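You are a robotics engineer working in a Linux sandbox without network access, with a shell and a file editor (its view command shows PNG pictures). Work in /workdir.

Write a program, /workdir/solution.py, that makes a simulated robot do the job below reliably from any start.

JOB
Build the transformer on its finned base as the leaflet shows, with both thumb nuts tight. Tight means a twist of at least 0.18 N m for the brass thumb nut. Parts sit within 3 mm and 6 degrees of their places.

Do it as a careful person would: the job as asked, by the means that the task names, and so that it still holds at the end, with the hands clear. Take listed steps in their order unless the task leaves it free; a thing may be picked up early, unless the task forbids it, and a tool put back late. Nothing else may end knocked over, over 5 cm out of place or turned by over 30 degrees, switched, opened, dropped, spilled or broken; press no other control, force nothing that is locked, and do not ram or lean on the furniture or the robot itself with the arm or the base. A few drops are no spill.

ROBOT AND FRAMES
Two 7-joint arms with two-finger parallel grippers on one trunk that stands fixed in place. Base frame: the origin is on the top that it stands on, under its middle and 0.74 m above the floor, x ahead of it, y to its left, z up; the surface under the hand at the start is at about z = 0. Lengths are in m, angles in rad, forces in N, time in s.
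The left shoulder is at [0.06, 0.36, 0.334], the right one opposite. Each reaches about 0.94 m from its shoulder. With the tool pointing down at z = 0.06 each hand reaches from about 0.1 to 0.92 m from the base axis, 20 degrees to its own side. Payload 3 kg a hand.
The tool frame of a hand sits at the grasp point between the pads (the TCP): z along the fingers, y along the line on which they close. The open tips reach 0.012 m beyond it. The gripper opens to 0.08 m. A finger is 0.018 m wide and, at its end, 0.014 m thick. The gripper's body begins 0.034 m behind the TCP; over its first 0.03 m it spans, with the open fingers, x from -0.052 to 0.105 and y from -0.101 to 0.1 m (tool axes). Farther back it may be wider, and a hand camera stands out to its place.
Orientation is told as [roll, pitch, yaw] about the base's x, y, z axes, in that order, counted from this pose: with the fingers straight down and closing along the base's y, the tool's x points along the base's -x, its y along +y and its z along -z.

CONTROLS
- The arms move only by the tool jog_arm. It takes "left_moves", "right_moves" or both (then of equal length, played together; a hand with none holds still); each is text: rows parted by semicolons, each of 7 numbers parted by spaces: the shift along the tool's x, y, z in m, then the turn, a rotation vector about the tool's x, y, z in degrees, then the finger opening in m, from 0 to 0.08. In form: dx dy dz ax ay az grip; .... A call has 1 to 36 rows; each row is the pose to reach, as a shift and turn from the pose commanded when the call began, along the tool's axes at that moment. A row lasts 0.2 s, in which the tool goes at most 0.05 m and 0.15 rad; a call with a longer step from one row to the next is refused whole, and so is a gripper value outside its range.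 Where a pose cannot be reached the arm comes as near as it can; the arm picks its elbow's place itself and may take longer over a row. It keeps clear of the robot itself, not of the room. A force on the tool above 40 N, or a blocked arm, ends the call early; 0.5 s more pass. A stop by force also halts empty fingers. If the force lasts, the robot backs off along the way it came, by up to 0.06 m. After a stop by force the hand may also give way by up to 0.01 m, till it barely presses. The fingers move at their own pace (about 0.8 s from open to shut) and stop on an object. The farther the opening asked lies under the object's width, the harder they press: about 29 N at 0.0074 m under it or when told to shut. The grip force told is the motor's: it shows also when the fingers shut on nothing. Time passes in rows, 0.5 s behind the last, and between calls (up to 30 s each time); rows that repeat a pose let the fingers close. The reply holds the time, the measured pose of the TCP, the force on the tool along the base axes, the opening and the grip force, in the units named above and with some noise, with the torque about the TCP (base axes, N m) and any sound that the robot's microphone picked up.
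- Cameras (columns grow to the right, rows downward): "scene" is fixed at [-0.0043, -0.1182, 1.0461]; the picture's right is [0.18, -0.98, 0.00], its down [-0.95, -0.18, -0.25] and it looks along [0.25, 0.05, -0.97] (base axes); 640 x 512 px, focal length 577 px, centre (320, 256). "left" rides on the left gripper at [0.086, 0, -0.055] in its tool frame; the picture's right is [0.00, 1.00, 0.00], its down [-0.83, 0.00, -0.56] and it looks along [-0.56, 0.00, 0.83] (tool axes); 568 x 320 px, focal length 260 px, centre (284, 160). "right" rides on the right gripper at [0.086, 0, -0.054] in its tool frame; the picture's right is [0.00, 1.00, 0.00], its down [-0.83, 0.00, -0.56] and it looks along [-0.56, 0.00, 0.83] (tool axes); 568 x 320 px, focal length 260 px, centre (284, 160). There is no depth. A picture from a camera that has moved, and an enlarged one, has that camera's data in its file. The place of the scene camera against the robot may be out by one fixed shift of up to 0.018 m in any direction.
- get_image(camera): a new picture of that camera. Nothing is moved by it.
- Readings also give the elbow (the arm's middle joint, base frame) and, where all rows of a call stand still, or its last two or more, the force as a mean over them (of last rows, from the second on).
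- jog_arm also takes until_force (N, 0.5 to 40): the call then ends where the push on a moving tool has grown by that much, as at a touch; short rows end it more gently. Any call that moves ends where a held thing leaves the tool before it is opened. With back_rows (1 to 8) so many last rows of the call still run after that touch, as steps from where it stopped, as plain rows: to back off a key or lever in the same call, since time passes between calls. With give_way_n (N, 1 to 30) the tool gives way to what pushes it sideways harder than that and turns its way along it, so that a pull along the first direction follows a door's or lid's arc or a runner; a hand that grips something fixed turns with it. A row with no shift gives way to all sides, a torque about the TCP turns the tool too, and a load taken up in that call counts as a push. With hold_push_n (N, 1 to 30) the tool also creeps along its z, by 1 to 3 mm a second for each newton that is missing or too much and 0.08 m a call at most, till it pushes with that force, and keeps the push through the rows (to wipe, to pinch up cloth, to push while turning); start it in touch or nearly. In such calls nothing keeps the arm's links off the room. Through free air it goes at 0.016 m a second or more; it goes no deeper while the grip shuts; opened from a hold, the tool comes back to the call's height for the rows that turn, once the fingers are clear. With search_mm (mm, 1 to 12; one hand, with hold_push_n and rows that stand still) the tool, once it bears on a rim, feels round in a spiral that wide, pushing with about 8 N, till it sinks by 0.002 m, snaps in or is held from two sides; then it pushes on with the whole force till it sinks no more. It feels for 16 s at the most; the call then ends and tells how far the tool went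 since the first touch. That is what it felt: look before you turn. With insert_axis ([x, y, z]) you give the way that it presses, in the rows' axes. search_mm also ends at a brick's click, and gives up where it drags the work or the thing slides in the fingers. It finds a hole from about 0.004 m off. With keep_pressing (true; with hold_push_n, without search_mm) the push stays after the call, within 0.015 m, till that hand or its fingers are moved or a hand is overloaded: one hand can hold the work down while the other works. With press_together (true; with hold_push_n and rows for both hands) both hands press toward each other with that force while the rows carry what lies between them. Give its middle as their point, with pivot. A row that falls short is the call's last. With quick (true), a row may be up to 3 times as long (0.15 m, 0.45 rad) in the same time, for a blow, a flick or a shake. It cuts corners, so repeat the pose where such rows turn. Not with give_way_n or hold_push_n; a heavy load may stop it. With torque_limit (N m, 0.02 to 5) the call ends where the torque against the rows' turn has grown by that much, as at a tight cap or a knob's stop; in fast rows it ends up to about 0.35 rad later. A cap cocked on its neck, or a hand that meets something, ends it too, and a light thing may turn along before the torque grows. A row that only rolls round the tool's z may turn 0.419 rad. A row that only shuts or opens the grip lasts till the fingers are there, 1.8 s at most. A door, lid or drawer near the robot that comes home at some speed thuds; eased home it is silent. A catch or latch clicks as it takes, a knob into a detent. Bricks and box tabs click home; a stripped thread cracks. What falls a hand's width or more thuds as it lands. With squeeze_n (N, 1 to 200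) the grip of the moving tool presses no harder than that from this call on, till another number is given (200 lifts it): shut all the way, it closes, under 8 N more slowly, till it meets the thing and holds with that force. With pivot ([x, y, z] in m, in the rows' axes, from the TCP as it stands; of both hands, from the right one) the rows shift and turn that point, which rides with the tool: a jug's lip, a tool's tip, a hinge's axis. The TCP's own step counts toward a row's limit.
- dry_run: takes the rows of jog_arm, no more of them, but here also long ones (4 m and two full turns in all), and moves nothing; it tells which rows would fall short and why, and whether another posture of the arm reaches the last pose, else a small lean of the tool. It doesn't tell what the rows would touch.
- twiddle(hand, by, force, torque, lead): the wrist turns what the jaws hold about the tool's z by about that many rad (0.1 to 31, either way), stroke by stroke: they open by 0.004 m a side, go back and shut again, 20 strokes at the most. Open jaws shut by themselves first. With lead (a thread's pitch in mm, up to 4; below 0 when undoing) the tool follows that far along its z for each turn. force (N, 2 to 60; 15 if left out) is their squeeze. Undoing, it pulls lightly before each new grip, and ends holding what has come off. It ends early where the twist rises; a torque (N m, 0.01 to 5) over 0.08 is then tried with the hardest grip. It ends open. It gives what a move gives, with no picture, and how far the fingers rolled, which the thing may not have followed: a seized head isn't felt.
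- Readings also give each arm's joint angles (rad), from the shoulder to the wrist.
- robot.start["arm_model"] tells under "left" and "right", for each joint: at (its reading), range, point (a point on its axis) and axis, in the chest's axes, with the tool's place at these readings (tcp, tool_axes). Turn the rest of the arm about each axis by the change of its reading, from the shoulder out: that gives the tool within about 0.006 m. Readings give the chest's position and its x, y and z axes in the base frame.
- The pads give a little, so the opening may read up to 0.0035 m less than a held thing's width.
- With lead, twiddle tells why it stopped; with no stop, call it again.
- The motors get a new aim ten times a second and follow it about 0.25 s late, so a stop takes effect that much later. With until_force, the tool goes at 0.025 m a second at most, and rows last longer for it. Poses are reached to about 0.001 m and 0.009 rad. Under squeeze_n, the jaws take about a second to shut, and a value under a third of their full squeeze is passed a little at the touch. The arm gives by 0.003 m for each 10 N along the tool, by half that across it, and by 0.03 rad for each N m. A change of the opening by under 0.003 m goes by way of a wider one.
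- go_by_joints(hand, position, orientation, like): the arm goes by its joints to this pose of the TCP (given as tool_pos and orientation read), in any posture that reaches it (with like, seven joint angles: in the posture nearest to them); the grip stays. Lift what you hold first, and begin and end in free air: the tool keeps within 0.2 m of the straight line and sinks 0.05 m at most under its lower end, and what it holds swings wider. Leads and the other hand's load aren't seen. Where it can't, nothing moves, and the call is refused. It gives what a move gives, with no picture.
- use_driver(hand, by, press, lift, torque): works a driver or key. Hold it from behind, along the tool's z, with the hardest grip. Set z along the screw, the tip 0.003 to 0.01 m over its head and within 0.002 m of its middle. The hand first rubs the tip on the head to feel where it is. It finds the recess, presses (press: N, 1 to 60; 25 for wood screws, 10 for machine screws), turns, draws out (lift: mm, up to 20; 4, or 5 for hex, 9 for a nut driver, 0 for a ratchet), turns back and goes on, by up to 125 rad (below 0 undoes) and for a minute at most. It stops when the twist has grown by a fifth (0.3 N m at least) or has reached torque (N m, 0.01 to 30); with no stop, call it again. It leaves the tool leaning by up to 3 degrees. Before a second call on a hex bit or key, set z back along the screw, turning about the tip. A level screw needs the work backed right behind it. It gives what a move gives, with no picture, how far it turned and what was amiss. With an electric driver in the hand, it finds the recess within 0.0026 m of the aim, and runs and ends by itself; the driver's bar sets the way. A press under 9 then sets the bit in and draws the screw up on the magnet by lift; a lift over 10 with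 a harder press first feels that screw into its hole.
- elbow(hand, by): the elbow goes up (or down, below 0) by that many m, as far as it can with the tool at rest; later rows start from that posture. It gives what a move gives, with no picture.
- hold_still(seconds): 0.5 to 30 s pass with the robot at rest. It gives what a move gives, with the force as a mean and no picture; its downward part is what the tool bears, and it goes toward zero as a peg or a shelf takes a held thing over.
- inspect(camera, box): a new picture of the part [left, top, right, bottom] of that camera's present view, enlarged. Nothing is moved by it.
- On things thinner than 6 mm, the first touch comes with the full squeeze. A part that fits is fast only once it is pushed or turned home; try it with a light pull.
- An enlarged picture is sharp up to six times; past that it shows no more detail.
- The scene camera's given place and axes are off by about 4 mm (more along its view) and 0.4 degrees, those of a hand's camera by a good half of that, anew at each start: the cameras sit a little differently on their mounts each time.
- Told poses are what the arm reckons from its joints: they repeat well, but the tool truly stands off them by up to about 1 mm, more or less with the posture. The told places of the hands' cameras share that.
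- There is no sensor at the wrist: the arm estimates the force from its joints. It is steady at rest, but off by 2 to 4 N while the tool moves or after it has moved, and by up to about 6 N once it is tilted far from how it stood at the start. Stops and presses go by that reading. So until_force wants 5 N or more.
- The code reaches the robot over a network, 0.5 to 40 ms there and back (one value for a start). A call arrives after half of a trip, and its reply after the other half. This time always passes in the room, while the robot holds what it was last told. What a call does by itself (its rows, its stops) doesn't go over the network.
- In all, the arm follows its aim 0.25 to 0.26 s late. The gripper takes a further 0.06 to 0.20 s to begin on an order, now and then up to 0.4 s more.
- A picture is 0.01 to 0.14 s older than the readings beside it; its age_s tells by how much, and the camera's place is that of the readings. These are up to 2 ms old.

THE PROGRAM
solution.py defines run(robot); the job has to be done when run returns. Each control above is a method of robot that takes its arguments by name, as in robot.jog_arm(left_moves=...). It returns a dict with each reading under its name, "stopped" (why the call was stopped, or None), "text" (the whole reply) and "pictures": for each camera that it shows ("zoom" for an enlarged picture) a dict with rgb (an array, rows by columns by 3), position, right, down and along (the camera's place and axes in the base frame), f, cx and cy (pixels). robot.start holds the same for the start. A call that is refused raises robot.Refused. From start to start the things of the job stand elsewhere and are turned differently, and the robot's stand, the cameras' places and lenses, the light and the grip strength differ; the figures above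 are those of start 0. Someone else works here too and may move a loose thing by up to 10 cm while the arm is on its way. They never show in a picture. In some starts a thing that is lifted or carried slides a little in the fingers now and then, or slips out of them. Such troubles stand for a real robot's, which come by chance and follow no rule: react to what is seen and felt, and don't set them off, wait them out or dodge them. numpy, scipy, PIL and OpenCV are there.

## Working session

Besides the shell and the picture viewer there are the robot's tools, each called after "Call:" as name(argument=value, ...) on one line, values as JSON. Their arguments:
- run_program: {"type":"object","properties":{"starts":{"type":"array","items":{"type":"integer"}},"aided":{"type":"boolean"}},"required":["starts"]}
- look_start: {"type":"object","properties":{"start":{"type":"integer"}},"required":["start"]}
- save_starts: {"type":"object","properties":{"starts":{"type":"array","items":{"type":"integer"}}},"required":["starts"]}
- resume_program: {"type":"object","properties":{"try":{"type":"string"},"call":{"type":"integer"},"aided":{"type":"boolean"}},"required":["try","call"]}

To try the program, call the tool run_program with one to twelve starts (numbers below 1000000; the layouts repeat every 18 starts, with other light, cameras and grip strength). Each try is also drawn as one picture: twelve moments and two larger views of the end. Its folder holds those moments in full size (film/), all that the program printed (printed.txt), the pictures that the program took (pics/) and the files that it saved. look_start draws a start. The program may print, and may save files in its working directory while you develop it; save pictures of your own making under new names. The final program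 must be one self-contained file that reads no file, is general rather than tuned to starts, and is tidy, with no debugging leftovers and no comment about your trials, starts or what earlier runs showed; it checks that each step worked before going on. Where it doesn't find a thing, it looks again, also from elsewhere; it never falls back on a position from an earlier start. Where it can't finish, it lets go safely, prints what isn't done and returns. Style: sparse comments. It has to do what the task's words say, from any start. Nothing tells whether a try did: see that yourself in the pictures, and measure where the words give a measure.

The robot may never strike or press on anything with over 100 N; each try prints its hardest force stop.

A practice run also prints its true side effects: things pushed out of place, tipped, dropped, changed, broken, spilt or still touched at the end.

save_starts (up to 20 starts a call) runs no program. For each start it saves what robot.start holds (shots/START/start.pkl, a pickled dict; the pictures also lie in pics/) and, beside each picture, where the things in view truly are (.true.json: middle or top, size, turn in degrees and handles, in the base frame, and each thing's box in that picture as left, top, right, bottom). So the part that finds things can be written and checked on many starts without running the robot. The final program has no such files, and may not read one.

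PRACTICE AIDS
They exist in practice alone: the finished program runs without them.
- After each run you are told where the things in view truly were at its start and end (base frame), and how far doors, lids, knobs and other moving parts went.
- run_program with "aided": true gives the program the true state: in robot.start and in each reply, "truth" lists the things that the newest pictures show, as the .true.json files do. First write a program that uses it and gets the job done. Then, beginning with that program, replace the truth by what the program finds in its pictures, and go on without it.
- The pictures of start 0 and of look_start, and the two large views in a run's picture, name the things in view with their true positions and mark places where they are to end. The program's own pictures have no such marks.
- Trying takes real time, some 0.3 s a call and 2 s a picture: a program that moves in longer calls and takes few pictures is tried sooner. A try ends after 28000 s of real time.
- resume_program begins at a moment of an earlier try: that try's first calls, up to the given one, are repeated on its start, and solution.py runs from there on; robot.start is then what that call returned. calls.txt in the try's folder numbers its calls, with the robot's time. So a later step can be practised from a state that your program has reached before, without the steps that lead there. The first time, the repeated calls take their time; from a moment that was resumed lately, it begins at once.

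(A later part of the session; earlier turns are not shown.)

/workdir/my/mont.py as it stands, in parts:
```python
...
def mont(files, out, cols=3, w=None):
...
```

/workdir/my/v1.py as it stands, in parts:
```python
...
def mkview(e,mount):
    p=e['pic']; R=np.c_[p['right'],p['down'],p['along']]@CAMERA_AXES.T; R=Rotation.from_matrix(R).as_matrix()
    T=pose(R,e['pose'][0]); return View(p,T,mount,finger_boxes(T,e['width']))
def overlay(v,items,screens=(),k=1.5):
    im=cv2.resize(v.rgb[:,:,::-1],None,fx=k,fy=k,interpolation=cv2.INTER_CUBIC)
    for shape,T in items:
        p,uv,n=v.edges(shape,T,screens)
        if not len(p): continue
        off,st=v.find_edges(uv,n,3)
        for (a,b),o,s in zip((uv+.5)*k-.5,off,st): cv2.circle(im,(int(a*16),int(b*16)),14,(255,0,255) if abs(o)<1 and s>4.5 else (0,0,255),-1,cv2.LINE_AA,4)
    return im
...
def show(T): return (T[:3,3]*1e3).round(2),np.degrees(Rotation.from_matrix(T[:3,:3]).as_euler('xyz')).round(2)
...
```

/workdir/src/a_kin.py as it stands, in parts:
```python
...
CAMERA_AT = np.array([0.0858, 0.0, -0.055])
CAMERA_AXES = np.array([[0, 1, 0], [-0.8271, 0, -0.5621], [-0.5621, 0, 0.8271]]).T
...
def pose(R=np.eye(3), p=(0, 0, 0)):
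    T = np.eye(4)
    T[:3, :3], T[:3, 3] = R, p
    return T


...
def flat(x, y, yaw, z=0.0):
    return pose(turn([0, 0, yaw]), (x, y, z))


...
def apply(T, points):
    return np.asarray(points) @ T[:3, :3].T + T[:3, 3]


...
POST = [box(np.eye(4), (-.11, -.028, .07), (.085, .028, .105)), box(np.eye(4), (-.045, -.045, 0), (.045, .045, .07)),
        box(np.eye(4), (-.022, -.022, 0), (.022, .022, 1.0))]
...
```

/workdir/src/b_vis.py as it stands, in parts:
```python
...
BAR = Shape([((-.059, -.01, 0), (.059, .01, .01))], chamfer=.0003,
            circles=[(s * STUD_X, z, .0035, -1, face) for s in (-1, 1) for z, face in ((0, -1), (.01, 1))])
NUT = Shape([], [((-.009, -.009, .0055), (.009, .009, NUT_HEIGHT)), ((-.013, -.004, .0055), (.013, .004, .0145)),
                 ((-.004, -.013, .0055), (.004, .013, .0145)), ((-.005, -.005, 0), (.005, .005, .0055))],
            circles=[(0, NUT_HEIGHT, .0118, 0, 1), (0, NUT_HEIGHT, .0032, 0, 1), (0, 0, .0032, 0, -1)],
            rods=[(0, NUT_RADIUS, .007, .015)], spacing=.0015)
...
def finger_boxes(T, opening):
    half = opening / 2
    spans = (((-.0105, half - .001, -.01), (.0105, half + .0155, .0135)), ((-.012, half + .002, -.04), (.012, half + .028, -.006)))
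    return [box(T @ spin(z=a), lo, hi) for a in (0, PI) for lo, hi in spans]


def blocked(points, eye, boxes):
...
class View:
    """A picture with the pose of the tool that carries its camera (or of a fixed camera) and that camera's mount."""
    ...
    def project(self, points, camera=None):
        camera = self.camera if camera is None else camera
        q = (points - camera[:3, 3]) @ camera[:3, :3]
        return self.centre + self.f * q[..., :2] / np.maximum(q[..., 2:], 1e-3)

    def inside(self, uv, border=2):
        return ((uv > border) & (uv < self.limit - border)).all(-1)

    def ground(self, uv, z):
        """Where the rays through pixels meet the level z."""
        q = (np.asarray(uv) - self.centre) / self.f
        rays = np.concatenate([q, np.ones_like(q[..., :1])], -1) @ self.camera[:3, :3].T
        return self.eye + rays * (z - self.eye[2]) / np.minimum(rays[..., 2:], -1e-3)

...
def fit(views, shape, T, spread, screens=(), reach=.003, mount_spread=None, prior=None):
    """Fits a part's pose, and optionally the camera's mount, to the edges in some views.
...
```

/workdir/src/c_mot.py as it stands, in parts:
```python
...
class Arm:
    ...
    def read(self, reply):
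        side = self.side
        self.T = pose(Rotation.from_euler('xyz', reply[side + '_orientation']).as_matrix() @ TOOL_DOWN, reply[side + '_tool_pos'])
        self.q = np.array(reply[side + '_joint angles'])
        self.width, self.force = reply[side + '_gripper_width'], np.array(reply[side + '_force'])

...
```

Call:
run_program(starts=[9,10,11,12,14,15,16,17], aided=true)

```text
start 9: the program ran to its end; ended at 13 s after 10 calls; force stops 0; side effects: none; picture: runs/014_start9/film.png
truly, at the start (base frame, m): transformer base middle [0.192, -0.089, 0.055], turned 155.0 degrees; ferrite core middle [0.336, 0.029, 0.016], turned 64.0 degrees; wound coil middle [0.341, 0.124, 0.009], turned -38.0 degrees; wound coil middle [0.452, 0.344, 0.014], turned -74.0 degrees; ferrite core middle [0.32, -0.18, 0.016], turned -82.0 degrees; clamp bar middle [0.303, -0.266, 0.005], turned -159.0 degrees; brass thumb nut middle [0.423, -0.016, 0.008], turned -18.0 degrees; brass thumb nut middle [0.369, -0.056, 0.008], turned 134.0 degrees; leaflet middle [0.584, 0.025, 0.133], turned -98.0 degrees
truly, at the end (base frame, m): transformer base middle [0.192, -0.089, 0.055], turned 155.0 degrees; ferrite core middle [0.336, 0.029, 0.016], turned 64.0 degrees; wound coil middle [0.341, 0.124, 0.009], turned -38.0 degrees; wound coil middle [0.452, 0.344, 0.014], turned -74.0 degrees; ferrite core middle [0.32, -0.18, 0.016], turned -82.0 degrees; clamp bar middle [0.303, -0.266, 0.005], turned -159.0 degrees; brass thumb nut middle [0.423, -0.016, 0.008], turned -18.0 degrees; brass thumb nut middle [0.369, -0.056, 0.008], turned 134.0 degrees
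right [ 0.21835544 -0.44963942  0.1102925   2.35613123  0.22291151  1.80553687
  0.29168704]
[ 0.192 -0.457  0.133  2.36   0.23   1.805  0.281] [ 0.3194 -0.22    0.3861] [ 0.3200398  -0.22        0.38627991]
left [ 0.21746766 -0.44948498  0.11146085  2.35594295  0.22343131  1.80552878
  0.29168704]
[ 0.218 -0.45   0.108  2.356  0.223  1.805  0.291] [0.3202 0.2205 0.3862] [0.3200398  0.22       0.38627991]
[-1.269 -0.602 -0.026  2.4   -0.014  1.201  0.012] [-1.274 -0.602 -0.023  2.403 -0.012  1.197  0.007]

start 10: the program ran to its end; ended at 14 s after 11 calls; force stops 0; side effects: none; picture: runs/014_start10/film.png
truly, at the start (base frame, m): transformer base middle [0.27, -0.027, 0.055], turned -43.0 degrees; ferrite core middle [0.081, 0.011, 0.016], turned -78.0 degrees; wound coil middle [0.315, 0.108, 0.009], turned 67.0 degrees; wound coil middle [0.24, 0.322, 0.014], turned -81.0 degrees; ferrite core middle [0.215, -0.171, 0.016], turned -83.0 degrees; clamp bar middle [0.328, -0.4, 0.005], turned 3.0 degrees; brass thumb nut middle [0.428, -0.38, 0.008], turned 173.0 degrees; brass thumb nut middle [0.174, -0.276, 0.008], turned 10.0 degrees; leaflet middle [0.512, 0.077, 0.133], turned -98.0 degrees
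truly, at the end (base frame, m): transformer base middle [0.27, -0.027, 0.055], turned -43.0 degrees; ferrite core middle [0.081, 0.011, 0.016], turned -78.0 degrees; wound coil middle [0.315, 0.108, 0.009], turned 67.0 degrees; wound coil middle [0.24, 0.322, 0.014], turned -81.0 degrees; ferrite core middle [0.215, -0.171, 0.016], turned -83.0 degrees; brass thumb nut middle [0.428, -0.38, 0.008], turned 173.0 degrees; brass thumb nut middle [0.174, -0.276, 0.008], turned 10.0 degrees
right [ 0.21745179 -0.45001291  0.11126927  2.35562195  0.22333216  1.8063952
  0.29168704]
[ 0.218 -0.454  0.11   2.36   0.223  1.803  0.29 ] [ 0.3197 -0.2197  0.3863] [ 0.3200398  -0.22        0.38627991]
left [ 0.45670517 -0.45011653 -0.09525864  2.35976901  0.17428785  1.78744717
  0.37147127]
[ 0.464 -0.454 -0.103  2.363  0.178  1.782  0.375] [0.3203 0.2197 0.3863] [0.3200398  0.22       0.38627991]
[-1.272 -0.599 -0.021  2.398 -0.014  1.201  0.012] [-1.276 -0.6   -0.019  2.402 -0.014  1.197  0.009]

start 11: the program ran to its end; ended at 13 s after 10 calls; force stops 0; side effects: none; picture: runs/014_start11/film.png
truly, at the start (base frame, m): transformer base middle [0.31, 0.02, 0.055], turned 159.0 degrees; ferrite core middle [0.37, 0.136, 0.016], turned -51.0 degrees; wound coil middle [0.283, 0.203, 0.009], turned 89.0 degrees; wound coil middle [0.175, 0.086, 0.014], turned -25.0 degrees; ferrite core middle [0.314, -0.122, 0.016], turned -112.0 degrees; clamp bar middle [0.08, -0.154, 0.005], turned -107.0 degrees; brass thumb nut middle [0.245, -0.246, 0.008], turned 131.0 degrees; brass thumb nut middle [0.329, -0.219, 0.008], turned 22.0 degrees; leaflet middle [0.528, 0.132, 0.133], turned -92.0 degrees
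truly, at the end (base frame, m): transformer base middle [0.31, 0.02, 0.055], turned 159.0 degrees; ferrite core middle [0.37, 0.136, 0.016], turned -51.0 degrees; wound coil middle [0.283, 0.203, 0.009], turned 89.0 degrees; wound coil middle [0.175, 0.086, 0.014], turned -25.0 degrees; ferrite core middle [0.314, -0.122, 0.016], turned -112.0 degrees; clamp bar middle [0.08, -0.154, 0.005], turned -107.0 degrees; brass thumb nut middle [0.245, -0.246, 0.008], turned 131.0 degrees; brass thumb nut middle [0.329, -0.219, 0.008], turned 22.0 degrees
right [ 0.21710215 -0.45072821  0.11201899  2.35695006  0.22380302  1.80574479
  0.29168704]
[ 0.197 -0.454  0.131  2.358  0.229  1.806  0.283] [ 0.3196 -0.2196  0.3861] [ 0.3200398  -0.22        0.38627991]
left [ 0.21798736 -0.45088255  0.11085293  2.3571384   0.22328301  1.80575292
  0.29168704]
[ 0.243 -0.454  0.091  2.36   0.218  1.801  0.295] [0.3198 0.2205 0.3866] [0.3200398  0.22       0.38627991]
[-1.272 -0.6   -0.021  2.4   -0.016  1.201  0.012] [-1.272 -0.602 -0.023  2.402 -0.012  1.199  0.012]

start 12: the program ran to its end; ended at 13 s after 10 calls; force stops 0; side effects: none; picture: runs/014_start12/film.png
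truly, at the start (base frame, m): transformer base middle [0.358, 0.022, 0.055], turned 97.0 degrees; ferrite core middle [0.252, -0.048, 0.016], turned -97.0 degrees; wound coil middle [0.299, 0.179, 0.009], turned -58.0 degrees; wound coil middle [0.244, 0.315, 0.014], turned -139.0 degrees; ferrite core middle [0.315, -0.182, 0.016], turned -116.0 degrees; clamp bar middle [0.303, -0.262, 0.005], turned -3.0 degrees; brass thumb nut middle [0.509, -0.195, 0.008], turned -13.0 degrees; brass thumb nut middle [0.356, -0.105, 0.008], turned -29.0 degrees; leaflet middle [0.568, 0.071, 0.133], turned -87.0 degrees
truly, at the end (base frame, m): transformer base middle [0.358, 0.022, 0.055], turned 97.0 degrees; ferrite core middle [0.252, -0.048, 0.016], turned -97.0 degrees; wound coil middle [0.299, 0.179, 0.009], turned -58.0 degrees; wound coil middle [0.244, 0.315, 0.014], turned -139.0 degrees; ferrite core middle [0.315, -0.182, 0.016], turned -116.0 degrees; clamp bar middle [0.303, -0.262, 0.005], turned -3.0 degrees; brass thumb nut middle [0.509, -0.195, 0.008], turned -13.0 degrees; brass thumb nut middle [0.356, -0.105, 0.008], turned -29.0 degrees
right [ 0.21849154 -0.45038494  0.11007382  2.35650666  0.22285988  1.8059184
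  0.29168704]
[ 0.206 -0.456  0.122  2.358  0.223  1.805  0.288] [ 0.3198 -0.2201  0.3867] [ 0.3200398  -0.22        0.38627991]
left [ 0.21671843 -0.4500763   0.11240807  2.35613006  0.22389962  1.80590221
  0.29168704]
[ 0.215 -0.456  0.112  2.36   0.225  1.803  0.29 ] [0.3199 0.2206 0.3866] [0.3200398  0.22       0.38627991]
[-1.271 -0.597 -0.024  2.396 -0.014  1.203  0.009] [-1.272 -0.602 -0.023  2.402 -0.014  1.201  0.014]

start 14: the program ran to its end; ended at 13 s after 10 calls; force stops 0; side effects: none; picture: runs/014_start14/film.png
truly, at the start (base frame, m): transformer base middle [0.234, -0.138, 0.055], turned 11.0 degrees; ferrite core middle [0.402, 0.334, 0.016], turned -97.0 degrees; wound coil middle [0.385, 0.192, 0.009], turned 169.0 degrees; wound coil middle [0.294, 0.238, 0.014], turned -39.0 degrees; ferrite core middle [0.379, -0.067, 0.016], turned -103.0 degrees; clamp bar middle [0.244, 0.111, 0.005], turned 72.0 degrees; brass thumb nut middle [0.369, 0.044, 0.008], turned -1.0 degrees; brass thumb nut middle [0.293, -0.047, 0.008], turned -169.0 degrees; leaflet middle [0.569, -0.007, 0.133], turned -94.0 degrees
truly, at the end (base frame, m): transformer base middle [0.234, -0.138, 0.055], turned 11.0 degrees; ferrite core middle [0.402, 0.334, 0.016], turned -97.0 degrees; wound coil middle [0.385, 0.192, 0.009], turned 169.0 degrees; wound coil middle [0.294, 0.238, 0.014], turned -39.0 degrees; ferrite core middle [0.379, -0.067, 0.016], turned -103.0 degrees; clamp bar middle [0.244, 0.111, 0.005], turned 72.0 degrees; brass thumb nut middle [0.369, 0.044, 0.008], turned -1.0 degrees; brass thumb nut middle [0.293, -0.047, 0.008], turned -169.0 degrees
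right [ 0.21760542 -0.45023042  0.1112406   2.35631852  0.22337978  1.80591017
  0.29168704]
[ 0.209 -0.452  0.119  2.356  0.225  1.805  0.288] [ 0.3201 -0.2198  0.3865] [ 0.3200398  -0.22        0.38627991]
left [-0.01375796 -0.47106662  0.30888054  2.35117595  0.2712303   1.82956069
  0.21190282]
[-0.009 -0.475  0.304  2.354  0.272  1.827  0.213] [0.3192 0.22   0.3861] [0.3200398  0.22       0.38627991]
[-1.272 -0.6   -0.021  2.4   -0.014  1.201  0.012] [-1.274 -0.6   -0.023  2.402 -0.012  1.201  0.009]

start 15: the program ran to its end; ended at 13 s after 10 calls; force stops 0; side effects: none; picture: runs/014_start15/film.png
truly, at the start (base frame, m): transformer base middle [0.24, -0.013, 0.055], turned -91.0 degrees; ferrite core middle [0.116, 0.129, 0.016], turned -100.0 degrees; wound coil middle [0.22, 0.263, 0.009], turned 139.0 degrees; wound coil middle [0.511, 0.241, 0.014], turned 30.0 degrees; ferrite core middle [0.393, -0.208, 0.016], turned -108.0 degrees; clamp bar middle [0.292, -0.177, 0.005], turned 119.0 degrees; brass thumb nut middle [0.415, -0.049, 0.008], turned 51.0 degrees; brass thumb nut middle [0.181, -0.249, 0.008], turned -90.0 degrees; leaflet middle [0.59, -0.04, 0.133], turned -85.0 degrees
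truly, at the end (base frame, m): transformer base middle [0.24, -0.013, 0.055], turned -91.0 degrees; ferrite core middle [0.116, 0.129, 0.016], turned -100.0 degrees; wound coil middle [0.22, 0.263, 0.009], turned 139.0 degrees; wound coil middle [0.511, 0.241, 0.014], turned 30.0 degrees; ferrite core middle [0.393, -0.208, 0.016], turned -108.0 degrees; clamp bar middle [0.292, -0.177, 0.005], turned 119.0 degrees; brass thumb nut middle [0.415, -0.049, 0.008], turned 51.0 degrees; brass thumb nut middle [0.181, -0.249, 0.008], turned -90.0 degrees
right [ 0.2170394  -0.45020002  0.11190836  2.35600196  0.22366229  1.80617569
  0.29168704]
[ 0.194 -0.45   0.133  2.354  0.229  1.808  0.283] [ 0.3201 -0.2196  0.3866] [ 0.3200398  -0.22        0.38627991]
left [ 0.21792601 -0.45035426  0.11074132  2.35619025  0.22314247  1.80618376
  0.29168704]
[ 0.241 -0.45   0.094  2.356  0.216  1.803  0.298] [0.3198 0.2194 0.3865] [0.3200398  0.22       0.38627991]
[-1.274 -0.599 -0.021  2.4   -0.017  1.201  0.017] [-1.276 -0.597 -0.021  2.396 -0.014  1.206  0.014]

start 16: the program ran to its end; ended at 14 s after 11 calls; force stops 0; side effects: none; picture: runs/014_start16/film.png
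truly, at the start (base frame, m): transformer base middle [0.283, 0.102, 0.055], turned -123.0 degrees; ferrite core middle [0.342, 0.244, 0.016], turned -111.0 degrees; wound coil middle [0.153, 0.148, 0.009], turned -56.0 degrees; wound coil middle [0.348, 0.383, 0.014], turned 44.0 degrees; ferrite core middle [0.332, -0.138, 0.016], turned -68.0 degrees; clamp bar middle [0.206, -0.216, 0.005], turned 115.0 degrees; brass thumb nut middle [0.473, -0.197, 0.008], turned -16.0 degrees; brass thumb nut middle [0.218, -0.078, 0.008], turned -49.0 degrees; leaflet middle [0.595, 0.081, 0.133], turned -95.0 degrees
truly, at the end (base frame, m): transformer base middle [0.283, 0.102, 0.055], turned -123.0 degrees; ferrite core middle [0.342, 0.244, 0.016], turned -111.0 degrees; wound coil middle [0.153, 0.148, 0.009], turned -56.0 degrees; wound coil middle [0.348, 0.383, 0.014], turned 44.0 degrees; ferrite core middle [0.332, -0.138, 0.016], turned -68.0 degrees; clamp bar middle [0.206, -0.216, 0.005], turned 115.0 degrees; brass thumb nut middle [0.473, -0.197, 0.008], turned -16.0 degrees; brass thumb nut middle [0.218, -0.078, 0.008], turned -49.0 degrees
left [ 0.21785002 -0.44903422  0.11076543  2.35508866  0.22303115  1.8059643
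  0.29168704]
[ 0.211 -0.459  0.117  2.361  0.223  1.801  0.29 ] [0.3195 0.2205 0.3865] [0.3200398  0.22       0.38627991]
right [ 0.68590624 -0.46996203 -0.29253379  2.36234353  0.12390967  1.77289397
  0.45125549]
[ 0.705 -0.478 -0.307  2.367  0.117  1.766  0.464] [ 0.3201 -0.2202  0.3862] [ 0.3200398  -0.22        0.38627991]
[-1.272 -0.6   -0.021  2.402 -0.016  1.197  0.009] [-1.272 -0.599 -0.024  2.4   -0.016  1.201  0.01 ]

start 17: the program ran to its end; ended at 13 s after 10 calls; force stops 0; side effects: none; picture: runs/014_start17/film.png
truly, at the start (base frame, m): 
truly, at the end (base frame, m): 
left [ 0.21650489 -0.45043387  0.11263117  2.3561594   0.22401512  1.80622581
  0.29168704]
[ 0.188 -0.456  0.136  2.358  0.23   1.805  0.281] [0.3198 0.2199 0.3861] [0.3200398  0.22       0.38627991]
right [ 0.21827683 -0.45074232  0.11029822  2.356536    0.22297536  1.80624198
  0.29168704]
[ 0.218 -0.45   0.11   2.356  0.223  1.806  0.291] [ 0.3199 -0.22    0.3866] [ 0.3200398  -0.22        0.38627991]
[-1.271 -0.599 -0.024  2.398 -0.012  1.203  0.009] [-1.272 -0.599 -0.023  2.4   -0.014  1.199  0.009]
```

```bash
cd /workdir; ls runs; ls runs/012_start0 runs/012_start0/pics; cat runs/012_start0/calls.txt | cut -c1-200
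```

```text
002_start1
003_start0
004_start2
004_start6
005_start0
006_start8
007_start5
008_start5
009_start12
010_start12
011_start6
012_start0
012_start13
013_start1
013_start2
013_start3
013_start4
013_start5
013_start6
013_start7
013_start8
014_start10
014_start11
014_start12
014_start14
014_start15
014_start16
014_start17
014_start9
runs/012_start0:
calls.txt
film
film.png
log.pkl
pics
printed.txt
solution.py

runs/012_start0/pics:
000_left.json
000_left.png
000_right.json
000_right.png
000_scene.json
000_scene.png
004_left.json
004_left.png
005_right.json
005_right.png
006_scene.json
006_scene.png
1 1.6 s jog_arm
2 3.2 s go_by_joints
3 4.8 s go_by_joints
4 4.9 s get_image
5 4.9 s get_image
6 4.9 s get_image
7 6.9 s go_by_joints
8 8.8 s go_by_joints
9 10.7 s go_by_joints
10 12.4 s go_by_joints
```

```bash
cd /workdir; mkdir -p data/survey; for i in $(seq 0 17); do cp runs/01[234]_start$i/log.pkl data/survey/$i.pkl; done; cat > my/t2.py <<'EOF'
import pickle,sys,cv2
sys.path.insert(0,'my'); from mont import mont
ims=[]
for i in map(int,sys.argv[1:]):
    for e in pickle.load(open(f'data/survey/{i}.pkl','rb'))['log']:
        im=e[1][:,:,::-1].copy(); cv2.putText(im,'%d %s'%(i,e[0]),(4,16),0,.5,(255,0,255),1); ims.append(im)
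mont(ims,'my/a.png',4,500)
EOF
python3 my/t2.py 0 1 2 3 5 7 10 12 15 17
```

```text
(no output)
```

View /workdir/my/a.png

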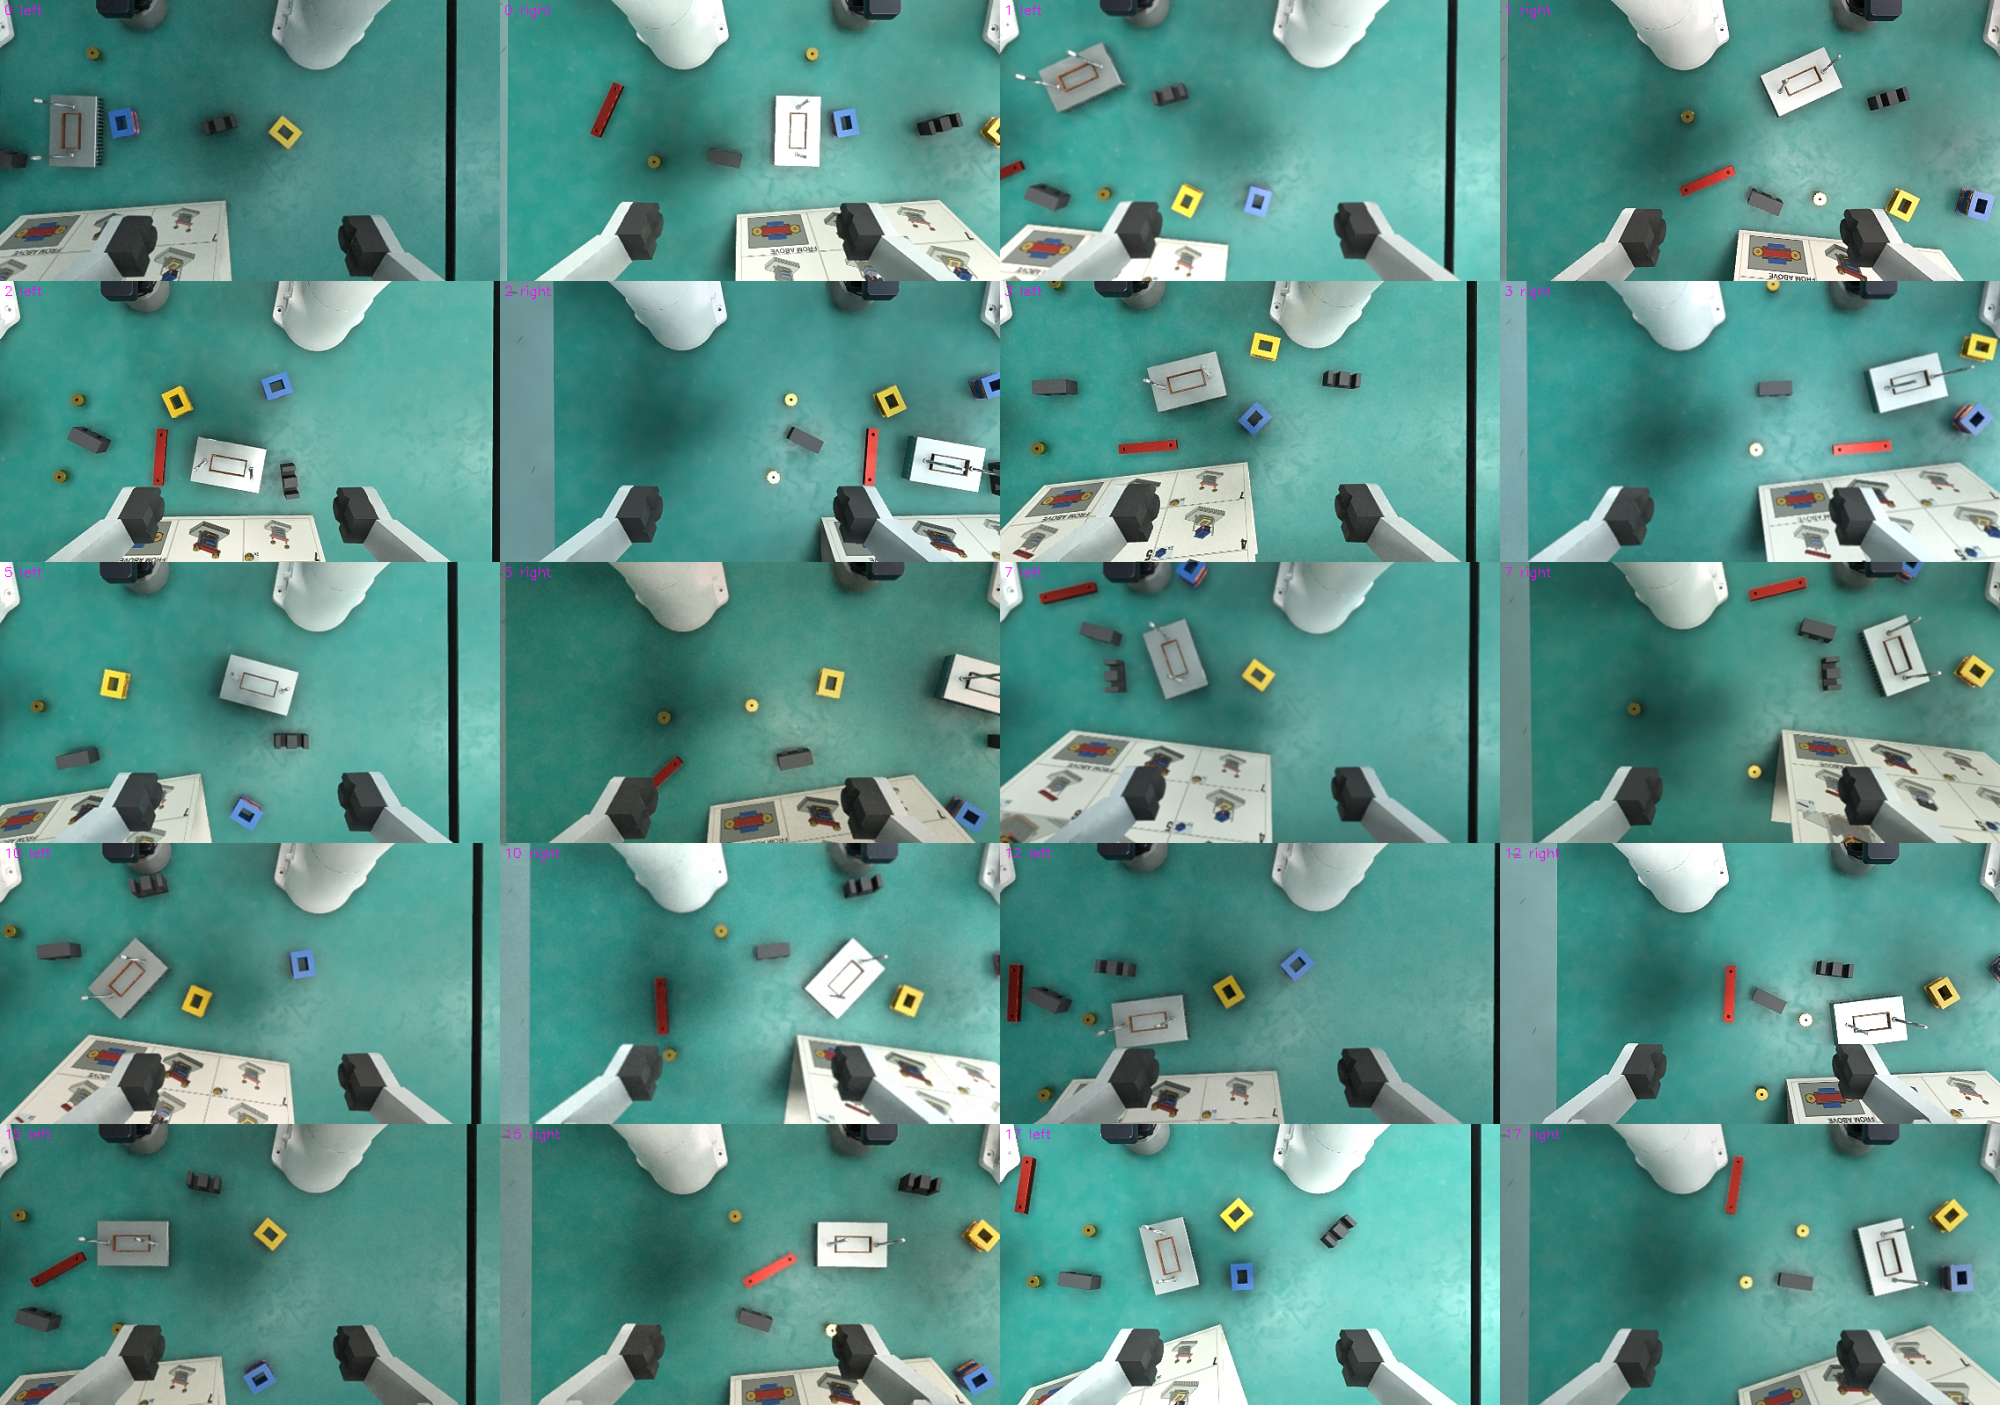

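```bash
cd /workdir; cat > my/t3.py <<'EOF'
import pickle,sys,cv2,json,glob
exec(open('src/a_kin.py').read()+open('src/b_vis.py').read())
np.set_printoptions(precision=2,suppress=True,linewidth=220)
M0=pose(Rotation.from_matrix(CAMERA_AXES).as_matrix(),CAMERA_AT)
rows={}
for i in range(18):
    D=pickle.load(open(f'data/survey/{i}.pkl','rb'))
    th=json.load(open(f'shots/{i}/pics/000_scene.true.json'))['things']
    for e in D['log']:
        v=View(dict(rgb=e[1],f=e[2],cx=e[3][0]+.5,cy=e[3][1]+.5),e[4],M0,finger_boxes(e[4],.08))
        L=np.log(v.image+8); a=L[...,1]-L[...,0]; b=L[...,2]-L[...,1]; g=L[...,1]
        t=a>.25
        a0,b0,g0=np.median(a[t]),np.median(b[t]),np.median(g[t])
        core=cv2.erode((a>.25).astype(np.uint8),np.ones((9,9)))>0
        rows.setdefault('table',[]).append((a0,b0,g0,np.percentile(a[core],.3)/a0,np.percentile(b[core],99)-b0,np.percentile(g[core],1)-g0))
        for k,t in enumerate(th):
            if t['name']=='leaflet': continue
            T=flat(*t['centre'][:2],np.radians(t['yaw']),t['foot_top_z'][1])
            p={'transformer base':(0,.03,-.083),'wound coil':(.016,0,0),'brass thumb nut':(.007,0,0)}.get(t['name'],(0,0,0))
            p=apply(T,p); uv=v.project(p)
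            if v.inside(uv) and not blocked(p[None],v.eye,v.screens+POST)[0]:
                x,y=uv.round().astype(int)
                rows.setdefault(t['name']+str(t['size'][2]),[]).append((a[y,x],a[y,x]/a0,b[y,x],b[y,x]-b0,g[y,x]-g0))
for k,r in rows.items():
    print(k,len(r)); print(np.percentile(r,[0,10,50,90,100],axis=0).T)
EOF
python3 my/t3.py
```

```text
Traceback (most recent call last):
  File "/workdir/my/t3.py", line 8, in <module>
    th=json.load(open(f'shots/{i}/pics/000_scene.true.json'))['things']
                 ~~~~^^^^^^^^^^^^^^^^^^^^^^^^^^^^^^^^^^^^^^^
FileNotFoundError: [Errno 2] No such file or directory: 'shots/1/pics/000_scene.true.json'
```

```bash
cd /workdir; sed -i 's/^for i in range(18):/for i in sorted(set(range(18))-{1,2,5,17}):/' my/t3.py; python3 my/t3.py
```

```text
table 28
[[ 0.58  0.6   0.63  0.68  0.69]
 [-0.09 -0.09 -0.06 -0.03 -0.01]
 [ 4.86  4.9   5.03  5.11  5.21]
 [ 0.38  0.4   0.51  0.61  0.64]
 [ 0.01  0.02  0.02  0.06  0.06]
 [-0.52 -0.51 -0.43 -0.33 -0.31]]
transformer base0.109 28
[[-0.02 -0.    0.04  0.11  0.14]
 [-0.04 -0.01  0.07  0.17  0.21]
 [-0.07 -0.03 -0.01  0.01  0.02]
 [ 0.01  0.03  0.04  0.06  0.07]
 [-0.15 -0.08  0.27  0.51  0.62]]
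ferrite core0.032 50
[[-0.02  0.01  0.04  0.08  0.1 ]
 [-0.03  0.01  0.06  0.11  0.15]
 [-0.05 -0.02  0.01  0.03  0.07]
 [ 0.04  0.06  0.06  0.07  0.08]
 [-0.69 -0.55 -0.41 -0.27 -0.2 ]]
wound coil0.017 25
[[-0.21 -0.16 -0.09 -0.02 -0.  ]
 [-0.33 -0.26 -0.13 -0.03 -0.  ]
 [-1.32 -1.19 -0.79 -0.47 -0.42]
 [-1.23 -1.12 -0.75 -0.42 -0.35]
 [-0.68  0.15  0.36  0.48  0.52]]
wound coil0.027 20
[[ 0.14  0.21  0.34  0.54  0.58]
 [ 0.22  0.32  0.52  0.83  0.84]
 [ 0.21  0.27  0.33  0.43  0.51]
 [ 0.27  0.3   0.41  0.47  0.52]
 [-0.27 -0.18  0.02  0.13  0.15]]
brass thumb nut0.016 45
[[-0.19 -0.13 -0.07  0.    0.23]
 [-0.32 -0.21 -0.1   0.    0.37]
 [-0.87 -0.75 -0.64 -0.06 -0.  ]
 [-0.81 -0.67 -0.59 -0.    0.05]
 [-0.56 -0.39 -0.01  0.5   0.53]]
clamp bar0.01 26
[[-1.24 -1.18 -1.15 -0.93 -0.82]
 [-2.09 -1.96 -1.79 -1.48 -1.29]
 [-0.22 -0.21 -0.16 -0.14 -0.1 ]
 [-0.15 -0.14 -0.11 -0.08 -0.06]
 [-1.6  -1.42 -1.09 -0.76 -0.3 ]]
```

```bash
cd /workdir; cat > my/v2.py <<'EOF'
exec(open('my/v1.py').read().split("if __name__")[0])
L=pickle.load(open('runs/006_start8/log.pkl','rb'))
ims=[]
for i in (1,2,3):
    v=mkview(L[i],M0); T,sh,_=fit([v],BAR,flat(.184,.017,np.radians(84)),[.01,.01,.01,.003,.003,.1],reach=.006); print(i,show(T),round(sh,2))
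ims.append(overlay(v,[(BAR,T)],k=1.2))
for i in range(4,9):
    v=mkview(L[i],M0); T,sh,_=fit([v],NUT,flat(.329,.046,0) if np.linalg.norm(v.ground(v.centre,0)[:2]-(.329,.046))<.1 else flat(.358,-.163,0),[.01,.01,.003,.003,.003,.001],reach=.006); print(i,show(T),round(sh,2),v.f)
    ims.append(overlay(v,[(NUT,T)],k=1.2))
mont(ims,'my/a.png',3)
EOF
python3 my/v2.py
```

```text
1 (array([182.16,  16.09,   1.24]), array([-1.500e-01, -1.000e-02,  8.403e+01])) 0.77
2 (array([183.21,  15.27,   1.64]), array([1.400e-01, 5.000e-02, 8.406e+01])) 0.83
3 (array([184.5 ,  15.62,   1.01]), array([ 7.000e-02, -1.400e-01,  8.397e+01])) 0.7
4 (array([ 355.84, -162.69,    1.71]), array([-0.03, -0.05,  0.  ])) 0.91 1539.4
5 (array([ 356.14, -164.54,    2.28]), array([-0.,  0., -0.])) 0.93 1539.4
6 (array([ 357.41, -165.55,    2.05]), array([0.02, 0.  , 0.  ])) 0.93 1568.4
7 (array([ 359.06, -164.92,    1.68]), array([-0.  ,  0.04, -0.  ])) 0.92 1553.2
8 (array([ 357.41, -166.31,    1.03]), array([0.03, 0.04, 0.  ])) 0.98 1553.2
```

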